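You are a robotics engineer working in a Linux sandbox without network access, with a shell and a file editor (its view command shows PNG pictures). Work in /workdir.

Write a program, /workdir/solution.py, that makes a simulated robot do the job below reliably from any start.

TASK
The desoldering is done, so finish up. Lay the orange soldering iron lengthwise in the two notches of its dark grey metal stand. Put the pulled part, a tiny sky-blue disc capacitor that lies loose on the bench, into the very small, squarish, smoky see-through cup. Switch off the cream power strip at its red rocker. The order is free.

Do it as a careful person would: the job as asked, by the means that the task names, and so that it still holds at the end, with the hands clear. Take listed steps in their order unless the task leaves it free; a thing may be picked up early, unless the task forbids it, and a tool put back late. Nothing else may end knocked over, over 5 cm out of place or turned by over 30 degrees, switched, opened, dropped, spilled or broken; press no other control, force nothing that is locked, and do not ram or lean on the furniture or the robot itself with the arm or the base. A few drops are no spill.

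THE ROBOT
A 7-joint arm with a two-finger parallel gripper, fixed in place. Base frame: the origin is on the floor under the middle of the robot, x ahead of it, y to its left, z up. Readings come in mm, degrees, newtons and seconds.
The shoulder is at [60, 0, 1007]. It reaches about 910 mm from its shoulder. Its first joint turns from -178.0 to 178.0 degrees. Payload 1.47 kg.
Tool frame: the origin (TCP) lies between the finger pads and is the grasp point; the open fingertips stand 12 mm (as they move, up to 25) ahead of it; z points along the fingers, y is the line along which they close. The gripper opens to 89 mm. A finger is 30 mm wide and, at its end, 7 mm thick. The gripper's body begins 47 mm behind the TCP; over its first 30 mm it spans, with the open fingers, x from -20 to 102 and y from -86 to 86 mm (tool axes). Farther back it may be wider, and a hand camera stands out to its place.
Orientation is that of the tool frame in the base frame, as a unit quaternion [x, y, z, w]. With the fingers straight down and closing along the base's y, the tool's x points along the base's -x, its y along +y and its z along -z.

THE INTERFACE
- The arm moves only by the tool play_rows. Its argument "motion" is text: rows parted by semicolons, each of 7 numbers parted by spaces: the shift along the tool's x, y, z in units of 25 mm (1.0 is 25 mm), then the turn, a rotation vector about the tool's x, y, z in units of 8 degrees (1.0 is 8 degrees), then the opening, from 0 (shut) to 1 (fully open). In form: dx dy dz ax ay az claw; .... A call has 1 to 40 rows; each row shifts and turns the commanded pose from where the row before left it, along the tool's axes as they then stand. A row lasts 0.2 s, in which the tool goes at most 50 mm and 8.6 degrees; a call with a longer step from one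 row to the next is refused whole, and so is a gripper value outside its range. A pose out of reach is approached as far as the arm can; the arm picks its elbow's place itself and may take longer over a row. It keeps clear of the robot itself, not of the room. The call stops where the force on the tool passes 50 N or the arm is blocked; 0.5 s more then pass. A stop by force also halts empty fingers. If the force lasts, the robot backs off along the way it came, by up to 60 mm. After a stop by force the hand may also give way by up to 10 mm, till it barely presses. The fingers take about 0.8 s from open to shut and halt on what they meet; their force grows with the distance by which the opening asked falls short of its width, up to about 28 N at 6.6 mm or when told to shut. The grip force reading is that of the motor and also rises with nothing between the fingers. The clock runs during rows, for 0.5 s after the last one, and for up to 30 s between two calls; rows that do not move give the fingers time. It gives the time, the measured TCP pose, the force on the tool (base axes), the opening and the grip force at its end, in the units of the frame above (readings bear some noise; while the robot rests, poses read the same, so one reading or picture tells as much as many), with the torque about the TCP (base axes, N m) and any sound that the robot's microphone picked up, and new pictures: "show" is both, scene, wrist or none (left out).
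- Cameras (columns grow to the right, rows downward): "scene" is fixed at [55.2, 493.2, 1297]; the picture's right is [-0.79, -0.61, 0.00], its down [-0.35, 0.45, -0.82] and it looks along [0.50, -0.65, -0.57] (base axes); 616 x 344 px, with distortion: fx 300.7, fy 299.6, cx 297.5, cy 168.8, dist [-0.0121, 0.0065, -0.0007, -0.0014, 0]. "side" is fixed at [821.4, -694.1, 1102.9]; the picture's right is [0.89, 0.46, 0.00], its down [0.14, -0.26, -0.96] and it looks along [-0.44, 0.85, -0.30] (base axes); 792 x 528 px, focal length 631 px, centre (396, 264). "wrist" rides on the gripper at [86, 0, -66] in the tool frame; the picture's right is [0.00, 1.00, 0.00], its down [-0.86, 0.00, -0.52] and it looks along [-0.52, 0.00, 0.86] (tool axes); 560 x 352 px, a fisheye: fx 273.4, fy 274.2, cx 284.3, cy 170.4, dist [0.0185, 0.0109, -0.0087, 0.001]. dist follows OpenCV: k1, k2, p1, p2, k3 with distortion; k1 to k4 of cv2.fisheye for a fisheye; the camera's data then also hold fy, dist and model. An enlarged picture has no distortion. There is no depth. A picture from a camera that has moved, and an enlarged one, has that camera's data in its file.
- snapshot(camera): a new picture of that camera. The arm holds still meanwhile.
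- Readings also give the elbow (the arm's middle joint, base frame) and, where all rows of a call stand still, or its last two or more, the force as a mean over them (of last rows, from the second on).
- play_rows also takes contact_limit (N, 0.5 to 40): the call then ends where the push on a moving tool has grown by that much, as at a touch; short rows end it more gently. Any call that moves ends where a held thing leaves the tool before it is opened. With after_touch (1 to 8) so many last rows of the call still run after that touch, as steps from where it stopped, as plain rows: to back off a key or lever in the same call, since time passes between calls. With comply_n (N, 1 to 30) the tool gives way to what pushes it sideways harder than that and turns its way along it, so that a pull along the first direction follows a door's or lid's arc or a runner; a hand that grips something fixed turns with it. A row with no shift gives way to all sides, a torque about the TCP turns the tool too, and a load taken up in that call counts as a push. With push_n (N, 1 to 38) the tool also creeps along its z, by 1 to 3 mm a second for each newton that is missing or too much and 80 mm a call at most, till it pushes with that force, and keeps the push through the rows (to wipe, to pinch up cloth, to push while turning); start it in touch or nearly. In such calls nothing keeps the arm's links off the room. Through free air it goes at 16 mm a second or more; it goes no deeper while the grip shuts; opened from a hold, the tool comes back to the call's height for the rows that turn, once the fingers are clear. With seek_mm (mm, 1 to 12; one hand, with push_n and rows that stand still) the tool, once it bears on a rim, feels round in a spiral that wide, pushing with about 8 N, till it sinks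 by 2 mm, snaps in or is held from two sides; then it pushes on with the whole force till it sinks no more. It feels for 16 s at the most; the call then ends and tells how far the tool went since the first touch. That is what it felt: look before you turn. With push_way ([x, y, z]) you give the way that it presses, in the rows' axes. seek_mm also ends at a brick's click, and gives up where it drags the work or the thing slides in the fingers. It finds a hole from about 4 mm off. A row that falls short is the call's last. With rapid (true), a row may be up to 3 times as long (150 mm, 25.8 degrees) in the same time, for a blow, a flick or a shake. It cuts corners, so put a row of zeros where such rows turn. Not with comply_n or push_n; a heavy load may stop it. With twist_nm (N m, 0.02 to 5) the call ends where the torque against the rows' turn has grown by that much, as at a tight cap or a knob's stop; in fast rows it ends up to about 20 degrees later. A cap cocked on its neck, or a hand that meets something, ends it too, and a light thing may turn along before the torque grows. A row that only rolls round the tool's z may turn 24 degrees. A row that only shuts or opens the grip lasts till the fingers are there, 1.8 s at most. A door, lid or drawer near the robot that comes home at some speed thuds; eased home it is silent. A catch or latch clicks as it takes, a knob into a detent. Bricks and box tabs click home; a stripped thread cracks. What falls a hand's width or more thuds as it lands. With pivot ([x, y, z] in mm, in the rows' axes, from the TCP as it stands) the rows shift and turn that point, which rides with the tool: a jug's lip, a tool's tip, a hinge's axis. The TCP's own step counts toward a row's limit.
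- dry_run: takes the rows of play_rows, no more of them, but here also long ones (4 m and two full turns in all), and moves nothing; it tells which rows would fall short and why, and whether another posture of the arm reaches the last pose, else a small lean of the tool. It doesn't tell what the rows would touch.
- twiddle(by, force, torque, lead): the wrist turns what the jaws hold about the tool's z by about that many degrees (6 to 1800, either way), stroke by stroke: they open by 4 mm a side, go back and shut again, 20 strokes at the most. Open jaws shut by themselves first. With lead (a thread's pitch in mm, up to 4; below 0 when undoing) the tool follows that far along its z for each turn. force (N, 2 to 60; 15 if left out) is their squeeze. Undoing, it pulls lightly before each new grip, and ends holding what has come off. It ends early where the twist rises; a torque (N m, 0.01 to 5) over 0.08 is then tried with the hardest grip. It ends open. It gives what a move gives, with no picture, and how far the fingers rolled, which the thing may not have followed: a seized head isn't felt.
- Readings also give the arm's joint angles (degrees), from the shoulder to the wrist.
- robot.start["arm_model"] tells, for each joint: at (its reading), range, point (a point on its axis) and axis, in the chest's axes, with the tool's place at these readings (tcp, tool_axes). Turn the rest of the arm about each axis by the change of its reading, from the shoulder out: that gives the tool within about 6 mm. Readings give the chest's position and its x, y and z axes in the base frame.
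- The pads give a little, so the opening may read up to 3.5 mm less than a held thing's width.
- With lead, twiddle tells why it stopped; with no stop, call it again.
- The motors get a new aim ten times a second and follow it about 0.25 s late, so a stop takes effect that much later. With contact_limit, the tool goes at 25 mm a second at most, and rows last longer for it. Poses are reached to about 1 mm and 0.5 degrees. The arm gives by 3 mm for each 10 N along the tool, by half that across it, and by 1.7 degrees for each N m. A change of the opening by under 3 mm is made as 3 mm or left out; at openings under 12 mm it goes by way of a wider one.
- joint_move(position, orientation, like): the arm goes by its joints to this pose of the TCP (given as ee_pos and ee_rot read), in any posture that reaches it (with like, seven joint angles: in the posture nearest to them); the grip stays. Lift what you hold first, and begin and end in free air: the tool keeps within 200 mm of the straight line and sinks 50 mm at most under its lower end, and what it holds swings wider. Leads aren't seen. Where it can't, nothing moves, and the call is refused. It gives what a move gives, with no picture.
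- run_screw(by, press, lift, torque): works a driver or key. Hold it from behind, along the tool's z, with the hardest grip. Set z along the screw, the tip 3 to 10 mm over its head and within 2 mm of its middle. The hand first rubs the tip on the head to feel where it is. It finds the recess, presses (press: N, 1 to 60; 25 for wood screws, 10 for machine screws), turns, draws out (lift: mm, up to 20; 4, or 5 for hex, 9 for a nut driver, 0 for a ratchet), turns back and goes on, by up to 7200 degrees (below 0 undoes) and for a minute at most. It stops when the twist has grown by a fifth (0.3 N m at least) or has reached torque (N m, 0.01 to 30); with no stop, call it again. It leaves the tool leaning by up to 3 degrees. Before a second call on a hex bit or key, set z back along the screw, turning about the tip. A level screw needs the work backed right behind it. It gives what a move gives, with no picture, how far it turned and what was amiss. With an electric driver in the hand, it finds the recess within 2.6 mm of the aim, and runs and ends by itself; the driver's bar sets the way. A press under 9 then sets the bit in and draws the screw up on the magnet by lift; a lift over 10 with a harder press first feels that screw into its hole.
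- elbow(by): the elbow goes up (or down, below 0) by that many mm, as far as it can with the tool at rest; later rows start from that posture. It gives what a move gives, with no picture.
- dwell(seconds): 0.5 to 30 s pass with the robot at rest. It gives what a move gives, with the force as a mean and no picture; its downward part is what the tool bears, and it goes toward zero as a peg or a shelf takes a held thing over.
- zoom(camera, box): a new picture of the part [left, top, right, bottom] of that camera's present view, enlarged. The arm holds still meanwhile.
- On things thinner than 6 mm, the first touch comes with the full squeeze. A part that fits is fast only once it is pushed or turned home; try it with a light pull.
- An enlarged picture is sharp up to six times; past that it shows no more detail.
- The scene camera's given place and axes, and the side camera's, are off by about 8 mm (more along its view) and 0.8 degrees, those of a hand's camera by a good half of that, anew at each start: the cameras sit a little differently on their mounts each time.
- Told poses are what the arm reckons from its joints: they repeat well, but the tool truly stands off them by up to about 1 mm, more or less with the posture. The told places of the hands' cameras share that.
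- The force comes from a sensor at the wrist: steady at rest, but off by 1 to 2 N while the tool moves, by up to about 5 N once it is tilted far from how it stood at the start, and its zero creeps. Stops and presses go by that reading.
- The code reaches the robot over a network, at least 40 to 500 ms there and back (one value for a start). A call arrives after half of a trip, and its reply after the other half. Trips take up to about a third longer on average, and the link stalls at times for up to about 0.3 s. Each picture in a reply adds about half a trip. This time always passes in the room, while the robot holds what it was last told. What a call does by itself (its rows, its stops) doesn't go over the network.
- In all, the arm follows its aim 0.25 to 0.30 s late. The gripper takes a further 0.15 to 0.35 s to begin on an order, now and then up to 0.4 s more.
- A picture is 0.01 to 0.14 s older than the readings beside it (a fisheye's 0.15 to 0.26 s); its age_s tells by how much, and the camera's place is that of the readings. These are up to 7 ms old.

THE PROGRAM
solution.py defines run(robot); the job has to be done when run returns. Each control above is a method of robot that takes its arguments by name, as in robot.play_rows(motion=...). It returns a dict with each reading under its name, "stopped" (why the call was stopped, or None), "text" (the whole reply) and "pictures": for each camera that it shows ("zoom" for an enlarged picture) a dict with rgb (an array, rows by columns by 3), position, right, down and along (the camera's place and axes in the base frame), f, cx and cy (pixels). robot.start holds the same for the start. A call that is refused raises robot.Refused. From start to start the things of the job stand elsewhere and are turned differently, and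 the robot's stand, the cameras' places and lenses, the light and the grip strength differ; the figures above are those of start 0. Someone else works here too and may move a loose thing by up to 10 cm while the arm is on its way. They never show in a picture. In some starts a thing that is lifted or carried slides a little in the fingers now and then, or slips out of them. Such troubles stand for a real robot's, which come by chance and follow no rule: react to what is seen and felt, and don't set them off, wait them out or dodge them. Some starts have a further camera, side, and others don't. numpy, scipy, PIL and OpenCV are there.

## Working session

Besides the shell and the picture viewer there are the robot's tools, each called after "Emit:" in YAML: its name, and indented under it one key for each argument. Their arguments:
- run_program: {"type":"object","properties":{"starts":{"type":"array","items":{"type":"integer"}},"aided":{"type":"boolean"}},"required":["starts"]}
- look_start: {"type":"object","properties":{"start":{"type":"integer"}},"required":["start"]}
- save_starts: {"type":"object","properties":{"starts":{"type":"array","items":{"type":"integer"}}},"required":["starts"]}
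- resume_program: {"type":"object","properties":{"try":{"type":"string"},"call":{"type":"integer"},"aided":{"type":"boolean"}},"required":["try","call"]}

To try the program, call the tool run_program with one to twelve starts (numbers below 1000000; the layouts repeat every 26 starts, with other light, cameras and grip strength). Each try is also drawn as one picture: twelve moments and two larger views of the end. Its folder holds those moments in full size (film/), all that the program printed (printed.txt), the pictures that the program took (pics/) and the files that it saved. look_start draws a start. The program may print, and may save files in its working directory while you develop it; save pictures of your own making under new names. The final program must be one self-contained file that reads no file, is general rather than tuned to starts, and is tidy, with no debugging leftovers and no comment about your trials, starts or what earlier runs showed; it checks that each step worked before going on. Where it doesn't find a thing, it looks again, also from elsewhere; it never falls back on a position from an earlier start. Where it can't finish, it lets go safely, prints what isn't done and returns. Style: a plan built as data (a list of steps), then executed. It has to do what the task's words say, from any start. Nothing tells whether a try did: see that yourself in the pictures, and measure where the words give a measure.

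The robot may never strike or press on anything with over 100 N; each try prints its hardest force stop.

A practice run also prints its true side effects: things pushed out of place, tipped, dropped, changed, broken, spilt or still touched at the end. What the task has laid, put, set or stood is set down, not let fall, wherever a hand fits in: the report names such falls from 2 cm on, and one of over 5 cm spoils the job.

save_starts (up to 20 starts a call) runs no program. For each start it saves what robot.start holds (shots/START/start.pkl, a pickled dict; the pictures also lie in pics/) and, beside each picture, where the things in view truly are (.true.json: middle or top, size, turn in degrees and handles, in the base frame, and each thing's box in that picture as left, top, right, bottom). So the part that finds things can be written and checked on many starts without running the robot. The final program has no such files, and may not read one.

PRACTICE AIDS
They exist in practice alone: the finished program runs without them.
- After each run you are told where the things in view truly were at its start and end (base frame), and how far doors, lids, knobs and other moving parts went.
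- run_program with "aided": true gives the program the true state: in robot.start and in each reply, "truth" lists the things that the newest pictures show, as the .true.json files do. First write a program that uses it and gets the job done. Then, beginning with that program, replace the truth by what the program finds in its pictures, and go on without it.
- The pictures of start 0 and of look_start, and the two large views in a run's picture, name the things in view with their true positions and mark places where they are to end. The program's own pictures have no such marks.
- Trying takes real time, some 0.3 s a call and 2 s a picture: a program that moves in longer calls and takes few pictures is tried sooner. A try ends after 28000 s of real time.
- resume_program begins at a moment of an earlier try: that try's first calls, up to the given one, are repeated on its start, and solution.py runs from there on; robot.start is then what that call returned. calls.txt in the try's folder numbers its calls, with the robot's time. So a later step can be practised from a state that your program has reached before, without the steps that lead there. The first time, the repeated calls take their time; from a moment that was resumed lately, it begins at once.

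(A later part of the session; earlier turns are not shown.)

View /workdir/dev/scene0.png

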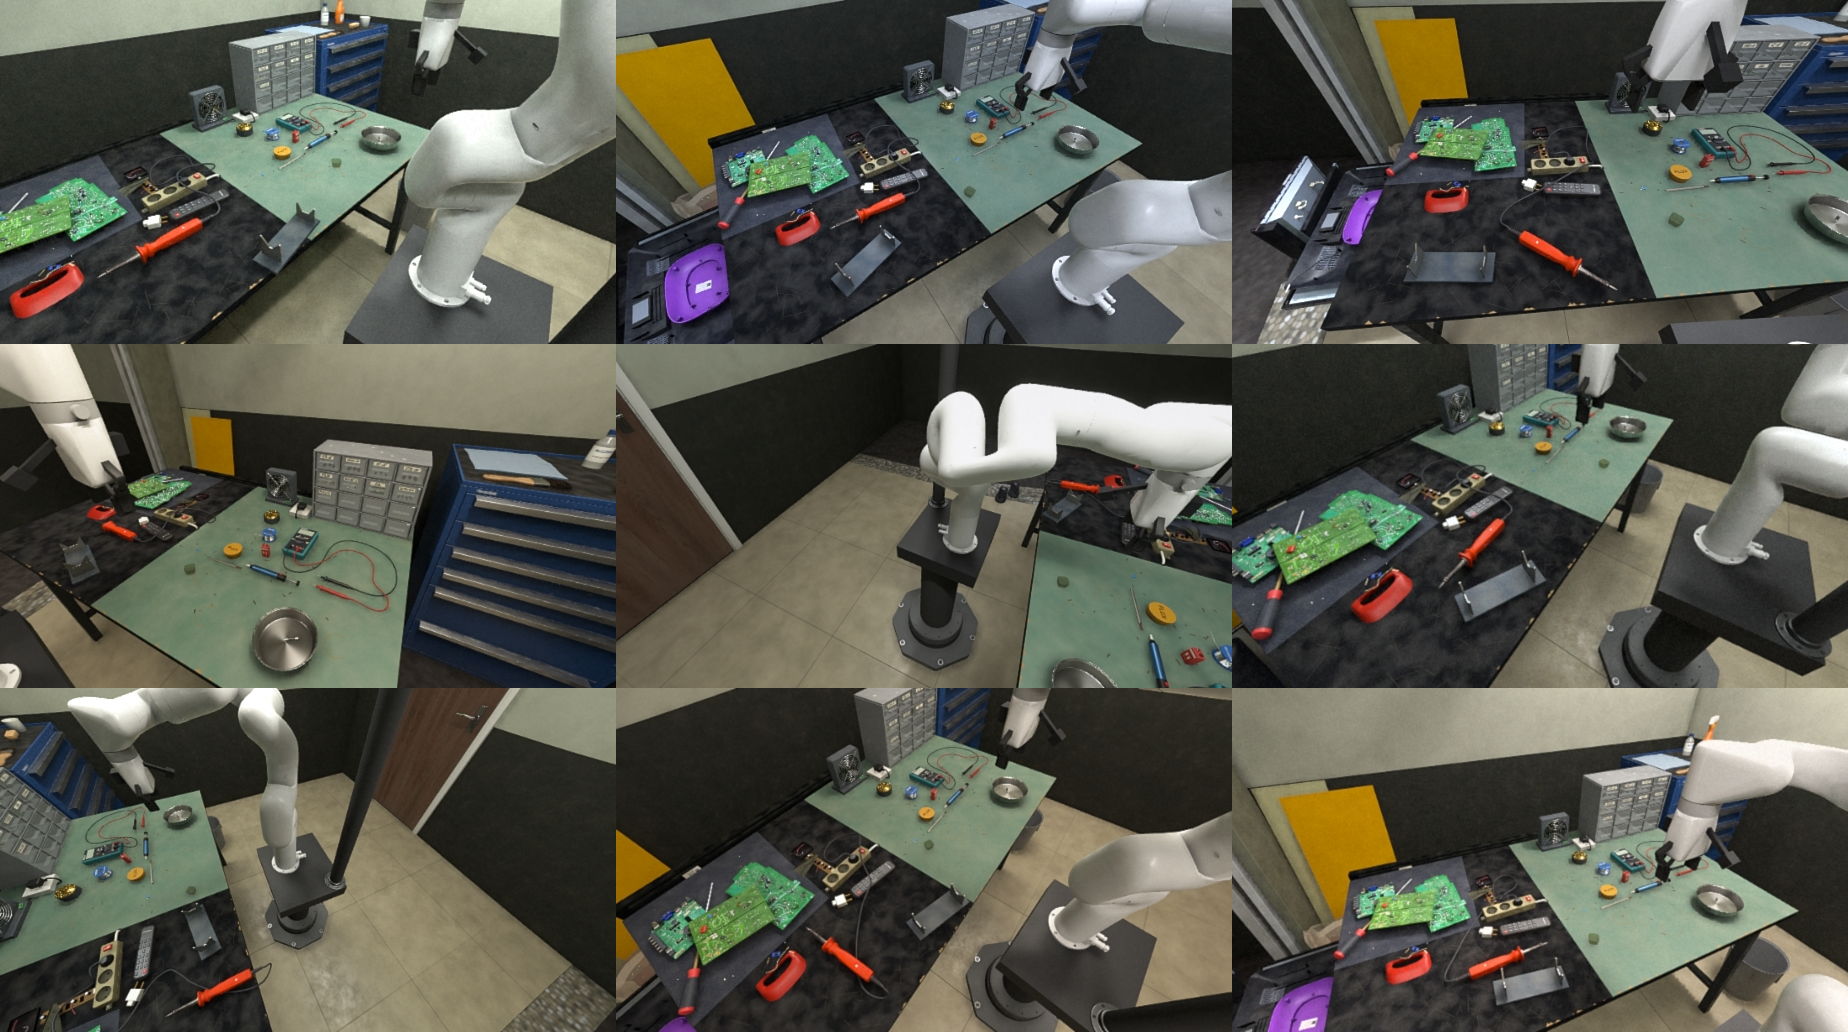

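View /workdir/dev/scene1.png

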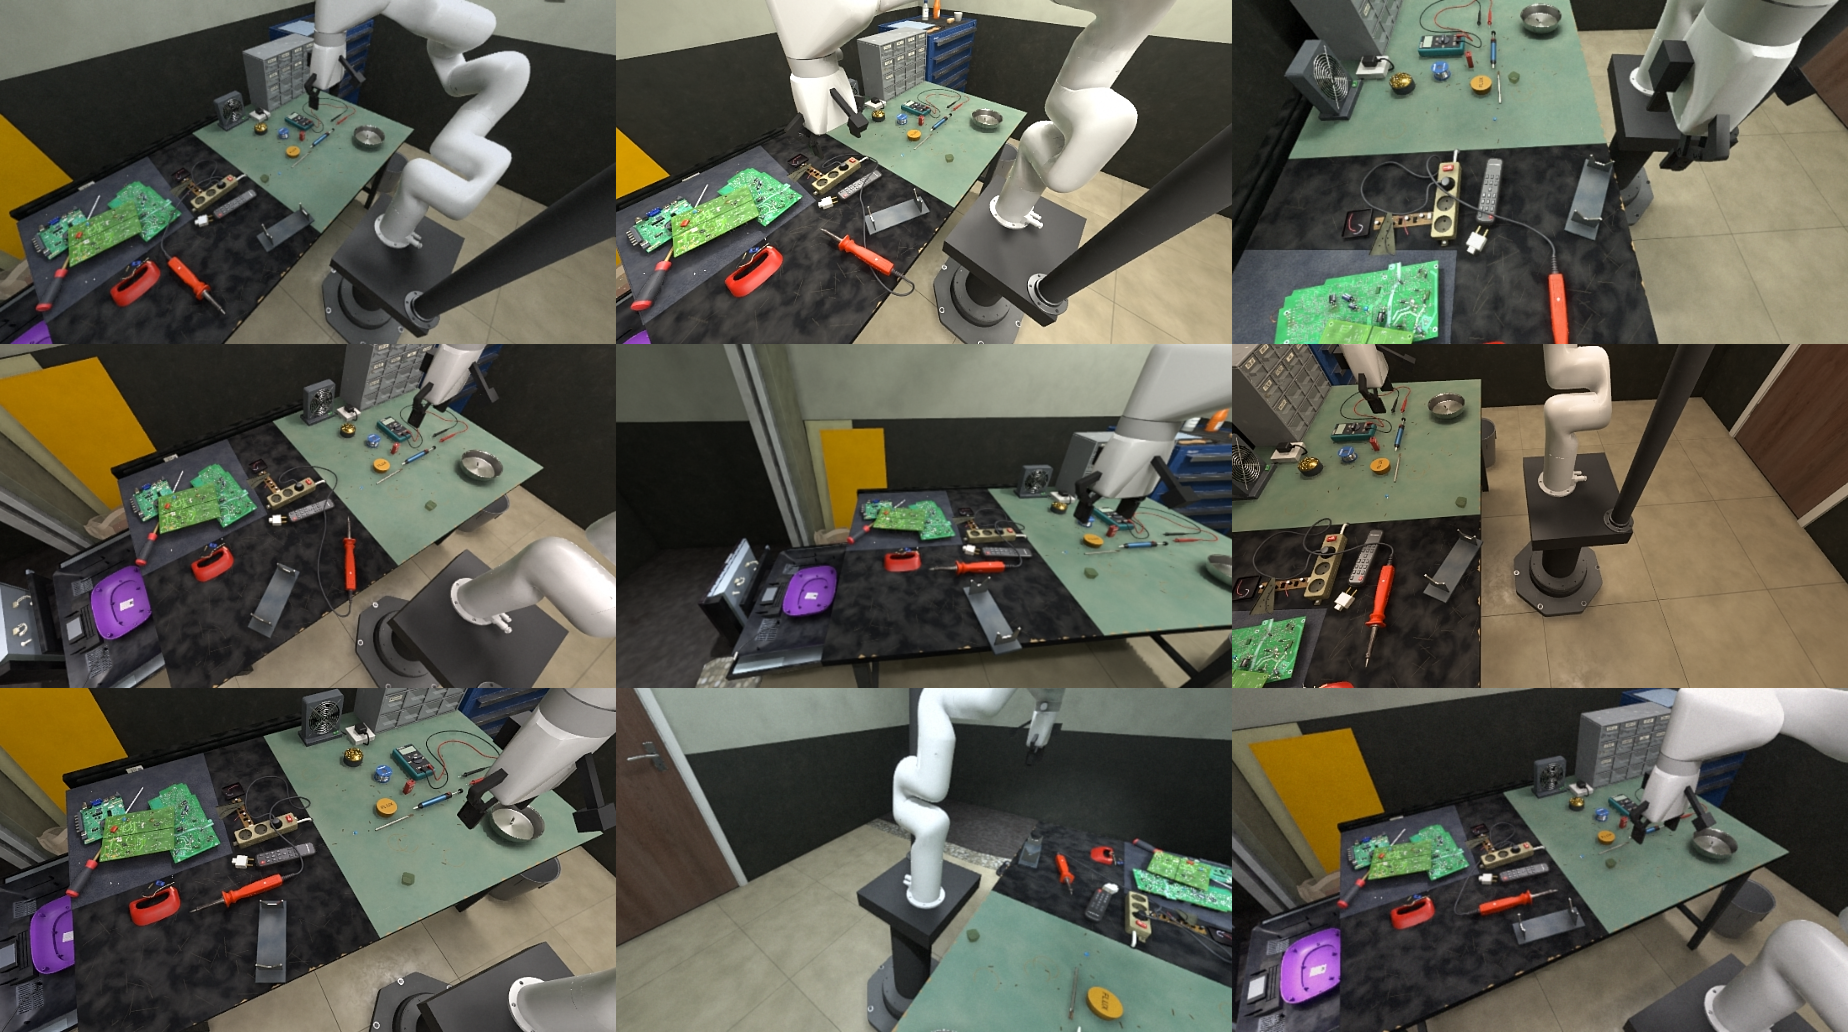

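View /workdir/dev/scene2.png

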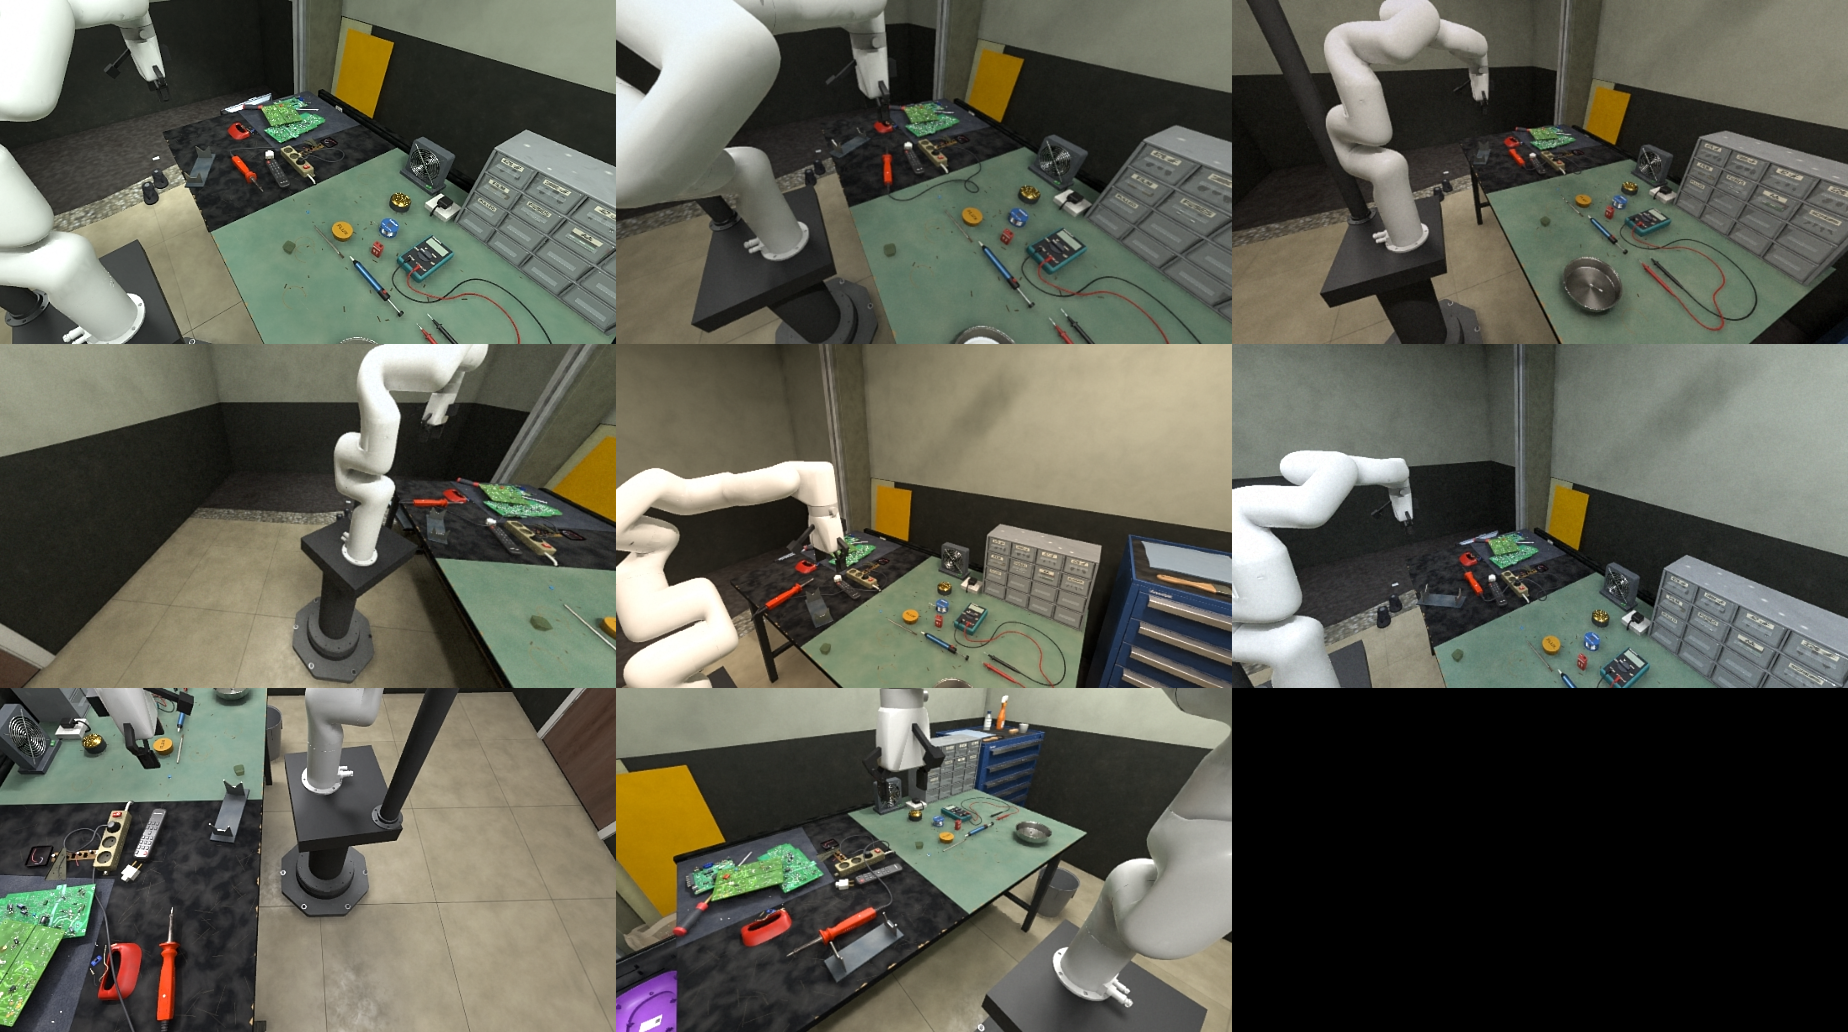

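```bash
cd /workdir; cat > dev/base0.py <<'EOF'
import numpy as np, cv2, pickle
from scipy.spatial.transform import Rotation as Rot

def down(yaw_deg):
    return Rot.from_euler('z', yaw_deg, degrees=True) * Rot.from_quat([0,1,0,0])

class Arm:
    def __init__(s, robot):
        s.r=robot; s.last=robot.start; s.claw=1.0
    @property
    def pos(s): return np.array(s.last['ee_pos'],float)
    @property
    def rot(s): return Rot.from_quat(s.last['ee_rot'])
    def rows(s,p,R,claw,step=40.,turn=8.):
        p0,R0=s.pos,s.rot
        rv=(R0.inv()*R).as_rotvec()
        n=int(max(1,np.ceil(np.linalg.norm(p-p0)/step),np.ceil(np.degrees(np.linalg.norm(rv))/turn)))
        out=[]
        for i in range(n):
            Ri=R0*Rot.from_rotvec(rv*i/n)
            d=Ri.inv().apply((p-p0)/n)/25
            a=np.degrees(rv/n)/8
            out.append(' '.join('%.5f'%v for v in [*d,*a,claw]))
        return out
    def go(s,p,R=None,claw=None,step=40.,turn=8.,**kw):
        if claw is not None: s.claw=claw
        R=s.rot if R is None else R
        rows=s.rows(np.array(p,float),R,s.claw,step,turn)
        for k in range(0,len(rows),40):
            s.last=s.r.play_rows(motion=';'.join(rows[k:k+40]),**kw)
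            if s.last['stopped']: break
        return s.last
    def grip(s,claw,n=1,**kw):
        s.claw=claw
        s.last=s.r.play_rows(motion=';'.join(['0 0 0 0 0 0 %.4f'%claw]*n),**kw)
        return s.last

def project(cam,P):
    P=np.atleast_2d(P)-cam['position']
    x,y,z=P@cam['right'],P@cam['down'],P@cam['along']
    fy=cam.get('fy',cam['f'])
    if cam.get('model')=='fisheye':
        r=np.hypot(x,y); th=np.arctan2(r,z); k=cam['dist']
        td=th*(1+k[0]*th**2+k[1]*th**4+k[2]*th**6+k[3]*th**8)
        s=td/np.maximum(r,1e-9)
        return np.c_[cam['cx']+cam['f']*x*s,cam['cy']+fy*y*s]
    return np.c_[cam['cx']+cam['f']*x/z,cam['cy']+fy*y/z]
EOF
cat dev/base0.py > solution.py; cat >> solution.py <<'EOF'

def run(robot):
    a=Arm(robot)
    T={t['name']:t for t in robot.start['truth']}
    print(robot.start['truth'])
    def look(P,yaw,h,half,dx=0):
        R=down(yaw)
        P=np.array(P,float)
        p=P+[0,0,h]+R.apply([dx,0,0])
        r=a.go(p,R,show='wrist')
        print(p,r['text'])
        cam=r['pictures']['wrist']
        u,v=project(cam,P)[0]
        box=[int(u-half),int(v-half*0.75),int(u+half),int(v+half*0.75)]
        z=robot.zoom(camera='wrist',box=box)
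        print(box,{k:(v if k!='rgb' else v.shape) for k,v in z['pictures']['zoom'].items()}, z['text'], z.keys())
    look(T['sky blue disc capacitor']['centre'],0,100,40)
    look(T['small clear cup']['centre'],0,100,50)
    look(T['iron rest']['top'],0,150,130)
    look(T['iron rest']['top'],80,150,130)
    look(T['red strip switch']['centre'],0,100,60)
    look(T['red strip switch']['centre'],70,100,60)
    look(T['orange soldering iron']['centre'],0,150,170)
EOF
```

```text
(no output)
```

Emit:
run_program:
  starts: [0]
  aided: true

```text
start 0: the program crashed; ended at 32 s after 14 calls; force stops 0; side effects: none; picture: runs/003_start0/film.png
truly, at the start (base frame, mm): orange soldering iron middle [625.0, 304.0, 736.0], turned -96.0 degrees; iron rest top [398.0, 84.0, 752.0], turned 6.0 degrees; sky blue disc capacitor middle [647.0, -67.0, 722.0], turned -96.0 degrees; small clear cup middle [485.0, -269.0, 730.0], turned -52.0 degrees; red strip switch middle [772.0, 90.0, 751.0], turned to 12.0 degrees (shut -12.0, open 12.0); steel parts dish middle [432.0, -501.0, 741.0], turned -96.0 degrees; blackened glass fuse middle [441.0, -512.0, 737.0], turned -66.0 degrees
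truly, at the end (base frame, mm): orange soldering iron middle [625.0, 304.0, 736.0], turned -96.0 degrees; iron rest top [398.0, 84.0, 752.0], turned 6.0 degrees; sky blue disc capacitor middle [647.0, -67.0, 722.0], turned -96.0 degrees; small clear cup middle [485.0, -269.0, 730.0], turned -52.0 degrees; red strip switch middle [772.0, 90.0, 751.0], turned to 12.0 degrees (shut -12.0, open 12.0); cut-off white plug middle [718.0, 269.0, 727.0], turned -124.0 degrees; black remote control middle [678.0, 152.0, 729.0], turned -14.0 degrees; black iron plug middle [782.0, 131.0, 743.0], turned -96.0 degrees; slate capacitor middle [831.0, 416.0, 744.0], turned 127.0 degrees; cream wire offcut middle [744.0, 508.0, 733.0]; red handle housing middle [706.0, 523.0, 730.0], turned -95.0 degrees; tiny blue sensor board middle [770.0, 493.0, 724.0], turned -46.0 degrees; cut jack lead middle [774.0, 518.0, 722.0], turned -96.0 degrees; fat black capacitor middle [898.0, 384.0, 747.0], turned 82.0 degrees; long brown button board middle [879.0, 196.0, 726.0], turned -93.0 degrees; black cable offcut middle [909.0, 240.0, 728.0]
truly, parts that move: red strip switch turns from -12 (shut) to 12 (open) degrees: 12 at the start, 12 to 12 on the way, 12 at the end; solder sucker plunger slides from 0 (shut) to 36 (open) mm: -0 at the start, -0 to -0 on the way, -0 at the end; multimeter dial turns from 0 (shut) to 180 (open) degrees: 0 at the start, 0 to 0 on the way, 0 at the end
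0, -0.0001, 0.0], [0.0001, 1.0, 0.0001], [0.0, -0.0001, 1.0]]
[229, 108, 349, 198] {'position': array([684.6,  89.7, 916.8]), 'right': array([ 7.0e-04,  1.0e+00, -2.5e-03]), 'down': array([8.544e-01, 7.000e-04, 5.196e-01]), 'along': array([ 0.5196, -0.0025, -0.8544]), 'f': 1235.8, 'cx': 257.3, 'cy': 361.6, 'age_s': 0.204, 'rgb': (560, 560, 3)} 4.52 times; it has an f, cx and cy of its own dict_keys(['stopped', 'text', '4.52 times; it has an f, cx and cy of its own', 'truth', 'pictures'])
[772.  90. 851.] time_s: 26.4
ee_pos: [772.4, 92.5, 851.3]
ee_rot: [-0.576, 0.818, 0.0, 0.003]
force: [0.0, 0.5, 0.1]
torque: [-0.07, 0.01, 0.01]
grip_width: 88.8
grasp_force: 0.0
joint angles: [-162.1, -79.2, 106.1, 21.9, 71.3, 93.9, 106.6]
elbow: [351.9, 41.1, 1047.9]
joints allow a turn about the tool's z of: [60.0, -290.0]
chest position: [0.1, -0.1, 1007.1]
chest axes: [[1.0, 0.0, 0.0], [0.0, 1.0, 0.0], [0.0, 0.0, 1.0]]
[224, 104, 344, 194] {'position': array([743.2,  10.9, 915.5]), 'right': array([-0.9423,  0.3346, -0.0041]), 'down': array([0.2835, 0.8045, 0.5219]), 'along': array([ 0.1779,  0.4906, -0.853 ]), 'f': 1232.0, 'cx': 281.3, 'cy': 380.3, 'age_s': 0.195, 'rgb': (560, 560, 3)} 4.51 times; it has an f, cx and cy of its own dict_keys(['stopped', 'text', '4.51 times; it has an f, cx and cy of its own', 'truth', 'pictures'])
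[625. 304. 886.] time_s: 30.7
ee_pos: [622.8, 303.5, 887.1]
ee_rot: [-0.006, 1.0, -0.002, 0.006]
force: [-0.1, -0.5, 0.0]
torque: [0.05, -0.01, 0.01]
grip_width: 88.8
grasp_force: 0.1
joint angles: [-111.2, -88.4, 71.6, 73.0, 93.8, 107.4, 175.4]
elbow: [212.0, 255.0, 1031.9]
joints allow a turn about the tool's z of: [0.0, -350.0]
chest position: [0.1, -0.2, 1007.1]
chest axes: [[1.0, 0.0, 0.0], [0.0, 1.0, 0.0001], [0.0, -0.0001, 1.0]]
Traceback (most recent call last):
  File "solution.py", line 70, in run
    look(T['orange soldering iron']['centre'],0,150,170)
    ~~~~^^^^^^^^^^^^^^^^^^^^^^^^^^^^^^^^^^^^^^^^^^^^^^^^
  File "solution.py", line 62, in look
    z=robot.zoom(camera='wrist',box=box)
Refused: -1 is not a number from 0 to 352
```

```bash
cd /workdir; ls runs/003_start0 runs/003_start0/pics; cat runs/003_start0/calls.txt | cut -c1-200; grep -v "^chest" runs/003_start0/printed.txt | cut -c1-300 | head -70
```

```text
runs/003_start0:
calls.txt
film
film.png
pics
printed.txt
solution.py

runs/003_start0/pics:
000_scene.json
000_scene.png
000_side.json
000_side.png
000_wrist.json
000_wrist.png
001_wrist.json
001_wrist.png
002_zoom.json
002_zoom.png
003_wrist.json
003_wrist.png
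005_zoom.json
005_zoom.png
006_wrist.json
006_wrist.png
007_zoom.json
007_zoom.png
009_wrist.json
009_wrist.png
010_zoom.json
010_zoom.png
011_wrist.json
011_wrist.png
013_zoom.json
013_zoom.png
014_wrist.json
014_wrist.png
015_zoom.json
015_zoom.png
016_wrist.json
016_wrist.png
1 4.2 s play_rows
2 5.0 s zoom
3 7.8 s play_rows
4 8.5 s zoom
5 12.6 s play_rows
6 13.3 s zoom
7 16.8 s play_rows
8 17.7 s zoom
9 22.4 s play_rows
10 23.2 s zoom
11 26.4 s play_rows
12 27.2 s zoom
13 30.7 s play_rows
[{'name': 'orange soldering iron', 'centre': [625.0, 304.0, 736.0], 'size': [287.0, 39.0, 37.0], 'yaw': -96.0, 'tilt': 3, 'foot_top_z': [712.0, 761.0]}, {'name': 'iron rest', 'top': [398.0, 84.0, 752.0], 'size': [52.0, 300.0], 'yaw': 6.0}, {'name': 'sky blue disc capacitor', 'centre': [647.0, -67.0,
[647. -67. 822.] time_s: 4.2
ee_pos: [647.0, -67.5, 823.2]
ee_rot: [0.0, 1.0, 0.0, -0.001]
force: [-0.2, -0.3, 0.1]
torque: [0.04, -0.03, 0.0]
grip_width: 88.8
grasp_force: 0.1
joint angles: [-10.0, 32.4, 4.1, 96.9, -2.9, 50.9, 175.3]
elbow: [258.9, -30.9, 1226.0]
joints allow a turn about the tool's z of: [30.0, -360.0]
[245, 122, 325, 182] {'position': array([560.5, -67.7, 888.4]), 'right': array([-9.e-04,  1.e+00,  0.e+00]), 'down': array([8.558e-01, 7.000e-04, 5.174e-01]), 'along': array([ 5.174e-01,  5.000e-04, -8.558e-01]), 'f': 1882.8, 'cx': 274.5, 'cy': 408.8, 'age_s': 0.217, 'rgb': (560, 560, 3)} 6.89 times
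[ 485. -269.  830.] time_s: 7.8
ee_pos: [485.4, -268.4, 829.6]
ee_rot: [-0.001, 1.0, 0.001, 0.001]
force: [0.3, 0.1, 0.2]
torque: [0.0, 0.01, -0.01]
grip_width: 88.8
grasp_force: 0.0
joint angles: [-28.5, 16.9, -4.0, 119.7, 1.9, 43.4, 146.3]
elbow: [177.2, -68.1, 1272.0]
joints allow a turn about the tool's z of: [30.0, -360.0]
[233, 115, 333, 190] {'position': array([ 398.4, -268.9,  894.4]), 'right': array([4.0e-04, 1.0e+00, 1.9e-03]), 'down': array([ 0.8546, -0.0013,  0.5193]), 'along': array([ 0.5193,  0.0014, -0.8546]), 'f': 1495.9, 'cx': 287.1, 'cy': 380.6, 'age_s': 0.215, 'rgb': (560, 560, 3)} 5.47 times; it has an 
[398.  84. 902.] time_s: 12.6
ee_pos: [398.6, 84.0, 900.6]
ee_rot: [0.001, 1.0, 0.0, 0.001]
force: [0.2, 0.1, 0.1]
torque: [-0.01, 0.03, 0.0]
grip_width: 88.8
grasp_force: 0.0
joint angles: [-34.1, -26.6, 46.3, 146.3, 23.3, 55.0, 175.2]
elbow: [-1.1, 86.9, 1285.2]
joints allow a turn about the tool's z of: [30.0, -360.0]
[154, 27, 414, 222] {'position': array([311.9,  83.7, 965.6]), 'right': array([0.   , 1.   , 0.001]), 'down': array([ 8.544e-01, -5.000e-04,  5.195e-01]), 'along': array([ 5.195e-01,  8.000e-04, -8.544e-01]), 'f': 494.9, 'cx': 280.6, 'cy': 383.2, 'age_s': 0.21, 'rgb': (560, 560, 3)} 1.81 times; it h
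[398.  84. 902.] time_s: 16.8
ee_pos: [398.5, 83.9, 901.1]
ee_rot: [-0.643, 0.766, 0.001, -0.001]
force: [0.1, 0.2, -0.4]
torque: [-0.01, 0.01, 0.01]
grip_width: 88.8
grasp_force: 0.0
joint angles: [-19.0, -21.7, 32.0, 146.7, 14.3, 52.8, 102.4]
elbow: [6.0, 47.8, 1296.1]
joints allow a turn about the tool's z of: [110.0, -340.0]
[155, 28, 415, 223] {'position': array([383.8,  -1.3, 966.6]), 'right': array([-9.845e-01,  1.753e-01, -4.000e-04]), 'down': array([0.1497, 0.8419, 0.5185]), 'along': array([ 0.0912,  0.5104, -0.8551]), 'f': 495.5, 'cx': 278.0, 'cy': 381.0, 'age_s': 0.218, 'rgb': (560, 560, 3)} 1.81 times; it has an
[772.  90. 851.] time_s: 22.4
ee_pos: [771.2, 87.1, 851.6]
ee_rot: [0.003, 1.0, -0.003, 0.0]
force: [-0.2, -0.2, -0.1]
torque: [-0.03, -0.04, 0.01]
grip_width: 88.8
grasp_force: 0.0
joint angles: [-161.1, -79.7, 101.3, 23.7, 75.3, 94.9, 176.0]
elbow: [350.9, 45.2, 1050.1]
joints allow a turn about the tool's z of: [0.0, -350.0]
[229, 108, 349, 198] {'position': array([684.6,  89.7, 916.8]), 'right': array([ 7.0e-04,  1.0e+00, -2.5e-03]), 'down': array([8.544e-01, 7.000e-04, 5.196e-01]), 'along': array([ 0.5196, -0.0025, -0.8544]), 'f': 1235.8, 'cx': 257.3, 'cy': 361.6, 'age_s': 0.204, 'rgb': (560, 560, 3)} 4.52 times; it h
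[772.  90. 851.] time_s: 26.4
ee_pos: [772.4, 92.5, 851.3]
ee_rot: [-0.576, 0.818, 0.0, 0.003]
force: [0.0, 0.5, 0.1]
torque: [-0.07, 0.01, 0.01]
grip_width: 88.8
grasp_force: 0.0
joint angles: [-162.1, -79.2, 106.1, 21.9, 71.3, 93.9, 106.6]
elbow: [351.9, 41.1, 1047.9]
joints allow a turn about the tool's z of: [60.0, -290.0]
[224, 104, 344, 194] {'position': array([743.2,  10.9, 915.5]), 'right': array([-0.9423,  0.3346, -0.0041]), 'down': array([0.2835, 0.8045, 0.5219]), 'along': array([ 0.1779,  0.4906, -0.853 ]), 'f': 1232.0, 'cx': 281.3, 'cy': 380.3, 'age_s': 0.195, 'rgb': (560, 560, 3)} 4.51 times; it has an f, cx 
[625. 304. 886.] time_s: 30.7
ee_pos: [622.8, 303.5, 887.1]
ee_rot: [-0.006, 1.0, -0.002, 0.006]
```

```bash
cd /workdir; cat > dev/mont.py <<'EOF'
import sys,cv2,numpy as np
def mont(ims,cols,out,size=None,labels=None):
    h=size[1] if size else max(i.shape[0] for i in ims); w=size[0] if size else max(i.shape[1] for i in ims)
    rows=(len(ims)+cols-1)//cols
    M=np.zeros((rows*h,cols*w,3),np.uint8)
    for k,im in enumerate(ims):
        if im.ndim==2: im=cv2.cvtColor(im,cv2.COLOR_GRAY2BGR)
        s=min(w/im.shape[1],h/im.shape[0])
        if size and s!=1: im=cv2.resize(im,(int(im.shape[1]*s),int(im.shape[0]*s)),interpolation=cv2.INTER_AREA if s<1 else cv2.INTER_LINEAR)
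        y,x=k//cols*h,k%cols*w
        M[y:y+im.shape[0],x:x+im.shape[1]]=im
        if labels: cv2.putText(M,str(labels[k]),(x+3,y+14),0,0.45,(0,255,255),1)
    cv2.imwrite(out,M)
if __name__=='__main__':
    fs=sys.argv[3:]
    mont([cv2.imread(f) for f in fs],int(sys.argv[2]),sys.argv[1],labels=[f.split('/')[-1] for f in fs])
EOF
python3 dev/mont.py dev/m.png 3 runs/003_start0/pics/*zoom.png; python3 dev/mont.py dev/m2.png 3 runs/003_start0/pics/0*wrist.png
```

```text
(no output)
```

View /workdir/dev/m.png

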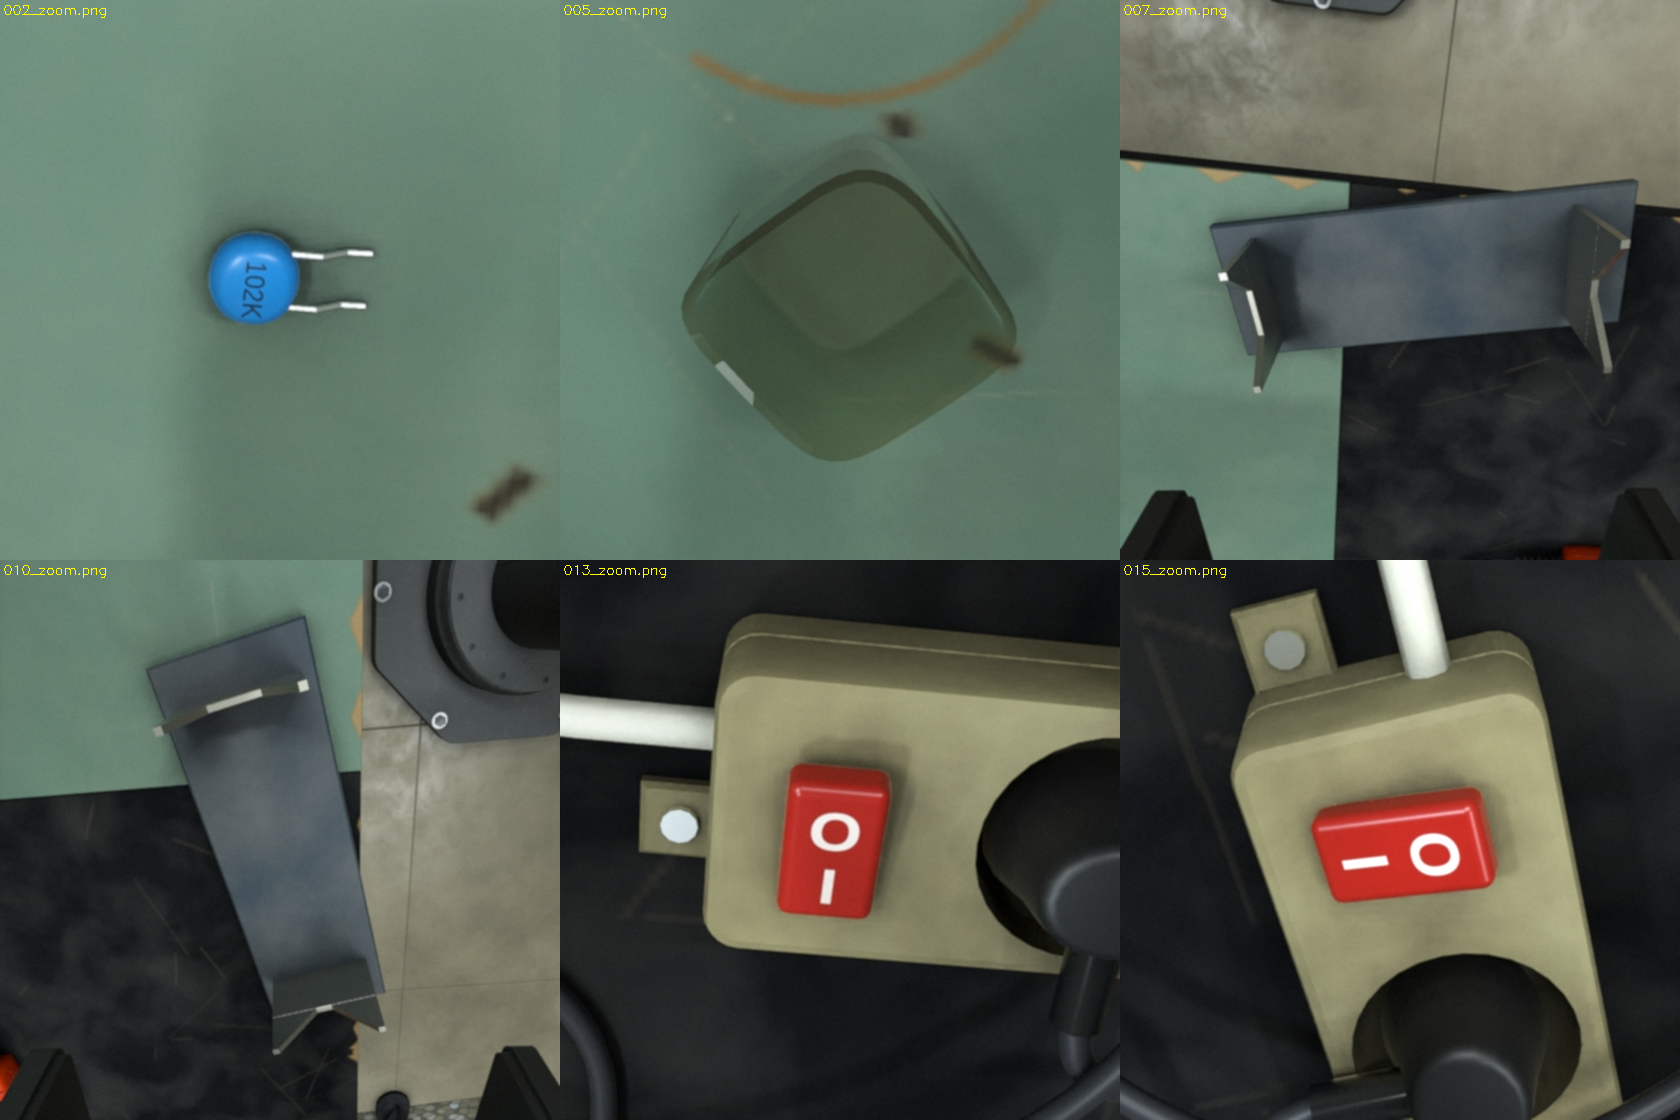

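View /workdir/dev/m2.png

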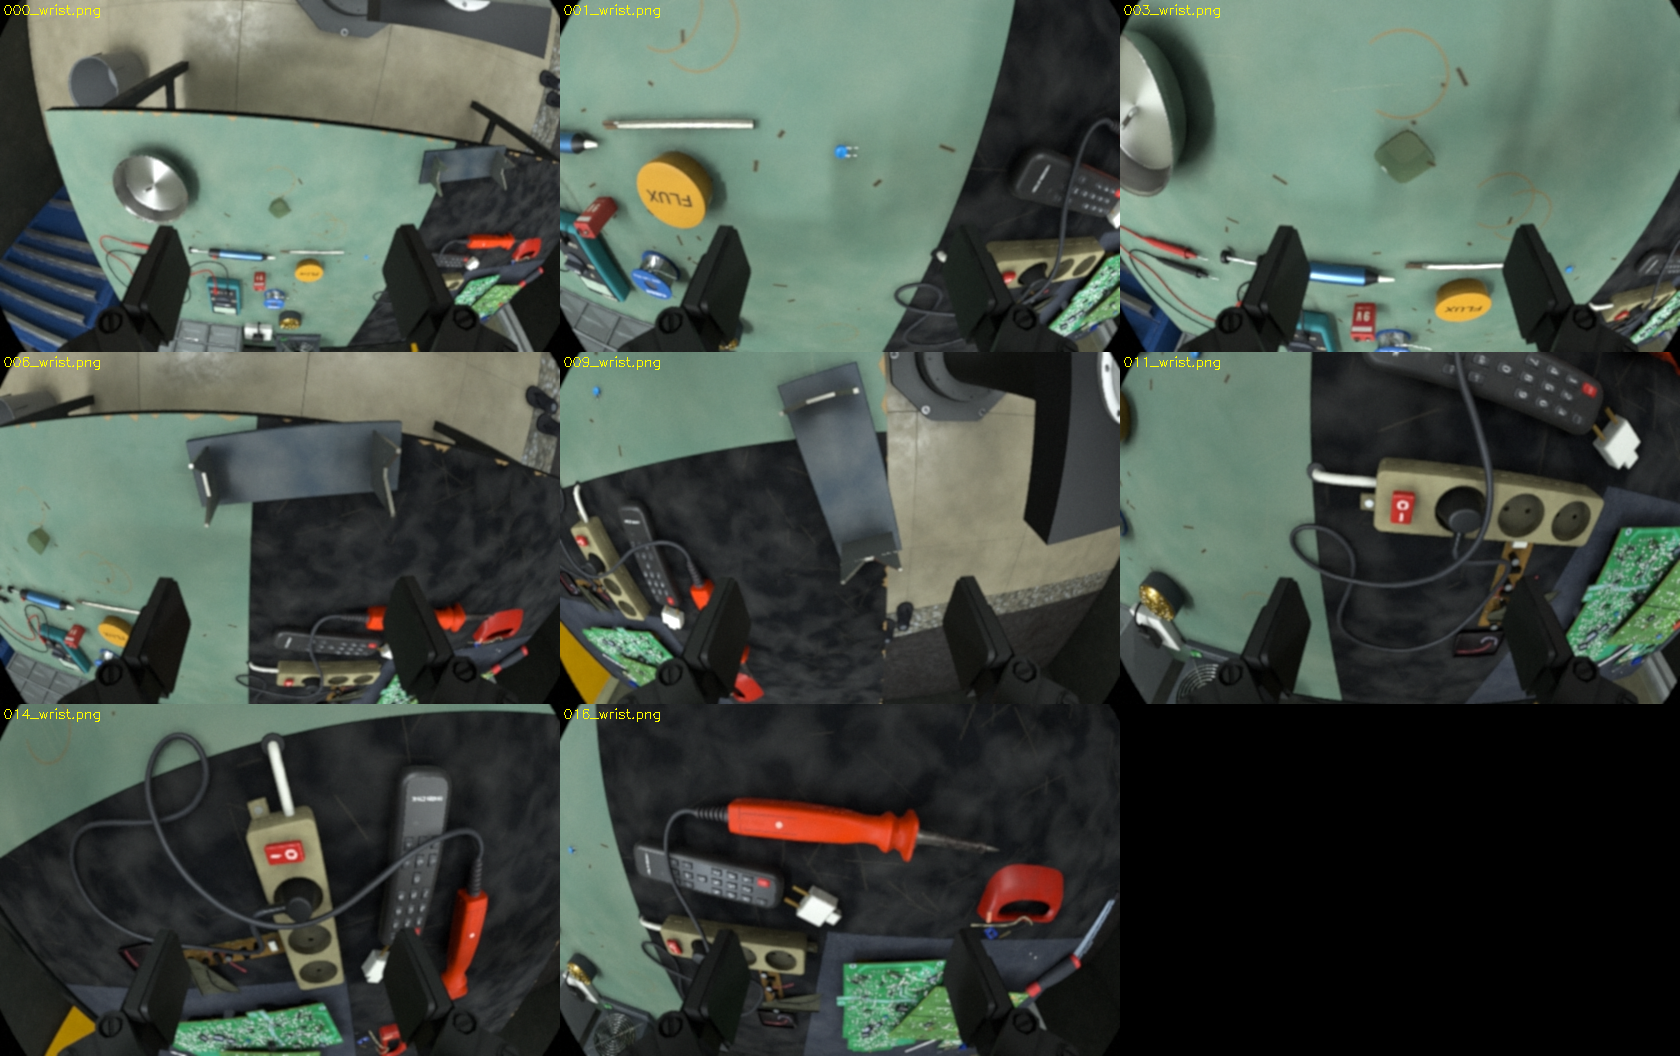

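```bash
cd /workdir; cat > dev/base0.py <<'EOF'
import numpy as np, cv2, pickle
from scipy.spatial.transform import Rotation as Rot

SH=np.array([60.,0.])
def wrap(a): return (a+180)%360-180
def pose_rot(heading,tilt=0.):
    # tilt>0 turns the camera toward straight down
    return Rot.from_euler('z',heading,degrees=True)*Rot.from_euler('y',180+tilt,degrees=True)
def unit(a): return np.array([np.cos(np.radians(a)),np.sin(np.radians(a)),0.])
def azim(p): return np.degrees(np.arctan2(p[1]-SH[1],p[0]-SH[0]))
CAM=np.array([86.,0,-66.])

class Arm:
    def __init__(s, robot):
        s.r=robot; s.last=robot.start; s.claw=1.0; s.log=[]
    @property
    def pos(s): return np.array(s.last['ee_pos'],float)
    @property
    def rot(s): return Rot.from_quat(s.last['ee_rot'])
    def angles(s):
        y=s.rot.apply([0,1,0]); h=np.degrees(np.arctan2(y[1],y[0]))-90
        z=s.rot.apply([0,0,1]); t=np.degrees(np.arctan2(-z@unit(h),-z[2]))
        return h,t
    def home(s,p,h,t=0.):
        az=azim(p)
        s.last=s.r.joint_move(position=list(map(float,p)),orientation=list(map(float,pose_rot(h,t).as_quat())),like=[float(az),0,0,110,0,70,float(wrap(180+az-h))])
        return s.last
    def path(s,p,h,t,step,turn):
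        p0=s.pos; h0,t0=s.angles(); az0,az1=azim(p0),azim(p)
        j7=s.last['joint angles'][6]
        j0=j7+wrap(180+az0-h0-j7); j1=wrap(180+az1-h)
        dh=(az1-az0)-(j1-j0)
        n=int(max(1,np.ceil(np.linalg.norm(p-p0)/step),np.ceil(np.hypot(dh,t-t0)/turn)))
        return [(p0+(p-p0)*i/n,pose_rot(h0+dh*i/n,t0+(t-t0)*i/n)) for i in range(1,n+1)]
    def play(s,poses,**kw):
        for k in range(0,len(poses),40):
            p0,R0=s.pos,s.rot; out=[]
            for p,R in poses[k:k+40]:
                d=R0.inv().apply(p-p0)/25; a=np.degrees((R0.inv()*R).as_rotvec())/8
                out.append(' '.join('%.5f'%v for v in [*d,*a,s.claw])); p0,R0=p,R
            s.last=s.r.play_rows(motion=';'.join(out),**kw)
            if s.last['stopped']: break
        return s.last
    def go(s,p,h=None,t=0.,claw=None,step=40.,turn=7.5,**kw):
        if claw is not None: s.claw=claw
        if h is None: h=s.angles()[0]
        return s.play(s.path(np.array(p,float),h,t,step,turn),**kw)
    def grip(s,claw,n=1,**kw):
        s.claw=claw
        s.last=s.r.play_rows(motion=';'.join(['0 0 0 0 0 0 %.4f'%claw]*n),**kw)
        return s.last
    def keep(s,tag,r,name):
        c=dict(r['pictures'][name]); c.update(tag=tag,tcp=s.pos,quat=s.rot.as_quat(),truth=r.get('truth'),joints=s.last['joint angles'],width=s.last['grip_width'])
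        s.log.append(c); return c
    def zoom(s,tag,u,v,half,camera='wrist',W=560,H=352):
        u=np.clip(u,half,W-half); v=np.clip(v,half,H-half)
        return s.keep(tag,s.r.zoom(camera=camera,box=[int(u-half),int(v-half),int(u+half),int(v+half)]),'zoom')
    def save(s):
        for c in s.log:
            if 'rgb' in c: c['png']=cv2.imencode('.png',c.pop('rgb'))[1]
        pickle.dump(s.log,open('log.pkl','wb'))

def project(cam,P):
    P=np.atleast_2d(P)-cam['position']
    x,y,z=P@cam['right'],P@cam['down'],P@cam['along']
    fy=cam.get('fy',cam['f'])
    if cam.get('model')=='fisheye':
        r=np.hypot(x,y); th=np.arctan2(r,z); k=cam['dist']
        td=th*(1+k[0]*th**2+k[1]*th**4+k[2]*th**6+k[3]*th**8)
        s=td/np.maximum(r,1e-9)
        return np.c_[cam['cx']+cam['f']*x*s,cam['cy']+fy*y*s]
    return np.c_[cam['cx']+cam['f']*x/z,cam['cy']+fy*y/z]
def view_pose(P,h,t,dist):
    R=pose_rot(h,t)
    return np.array(P,float)-R.apply(CAM+dist*np.array([-0.5185,0,0.855]))
EOF
cat dev/base0.py > solution.py; cat >> solution.py <<'EOF'

def run(robot):
    a=Arm(robot)
    T={t['name']:t for t in robot.start['truth']}
    r=a.home([450,0,1050],90)
    print(r['text'])
    def look(tag,P,h,t,dist,half):
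        p=view_pose(P,h,t,dist)
        r=a.go(p,h,t)
        print(tag,p.round(1),r['ee_pos'],r['joint angles'],r['stopped'],np.round(a.angles(),2))
        a.zoom(tag,284,170,half)
    S=np.array(T['iron rest']['top']); y=T['iron rest']['yaw']
    for h,t,d in [(y+90,30,260),(y+90,0,260),(y+90,-25,280),(y+135,0,260),(y+180,0,260),(y+180,-20,260),(y+225,0,260),(y+270,0,260),(y+270,-25,280)]:
        look('stand',S,h,t,d,115)
    I=np.array(T['orange soldering iron']['centre']); y=T['orange soldering iron']['yaw']
    for h,t,d in [(y,30,300),(y-90,30,300),(y-90,0,300),(y-90,-20,300),(y-180,0,300)]:
        look('iron',I,h,t,d,135)
    U=np.array(T['small clear cup']['centre']); y=T['small clear cup']['yaw']
    a.go([500,0,950],90)
    for h,t,d in [(y+90,30,200),(y+90,0,200),(y+135,0,200),(y+180,-20,200),(y+270,0,200)]:
        look('cup',U,h,t,d,45)
    side=robot.start['pictures']['side']
    p=np.array([560,-300,900.])
    for h in [33,123]:
        a.go(p,h)
        for c in [1,0.4,0]:
            a.grip(c)
            u,v=project(side,p)[0]
            a.zoom('fingers_side',u,v-20,120,'side',792,528)
            if h==33: a.zoom('fingers',284,240,112)
    a.save()
EOF
```

```text
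(no output)
```

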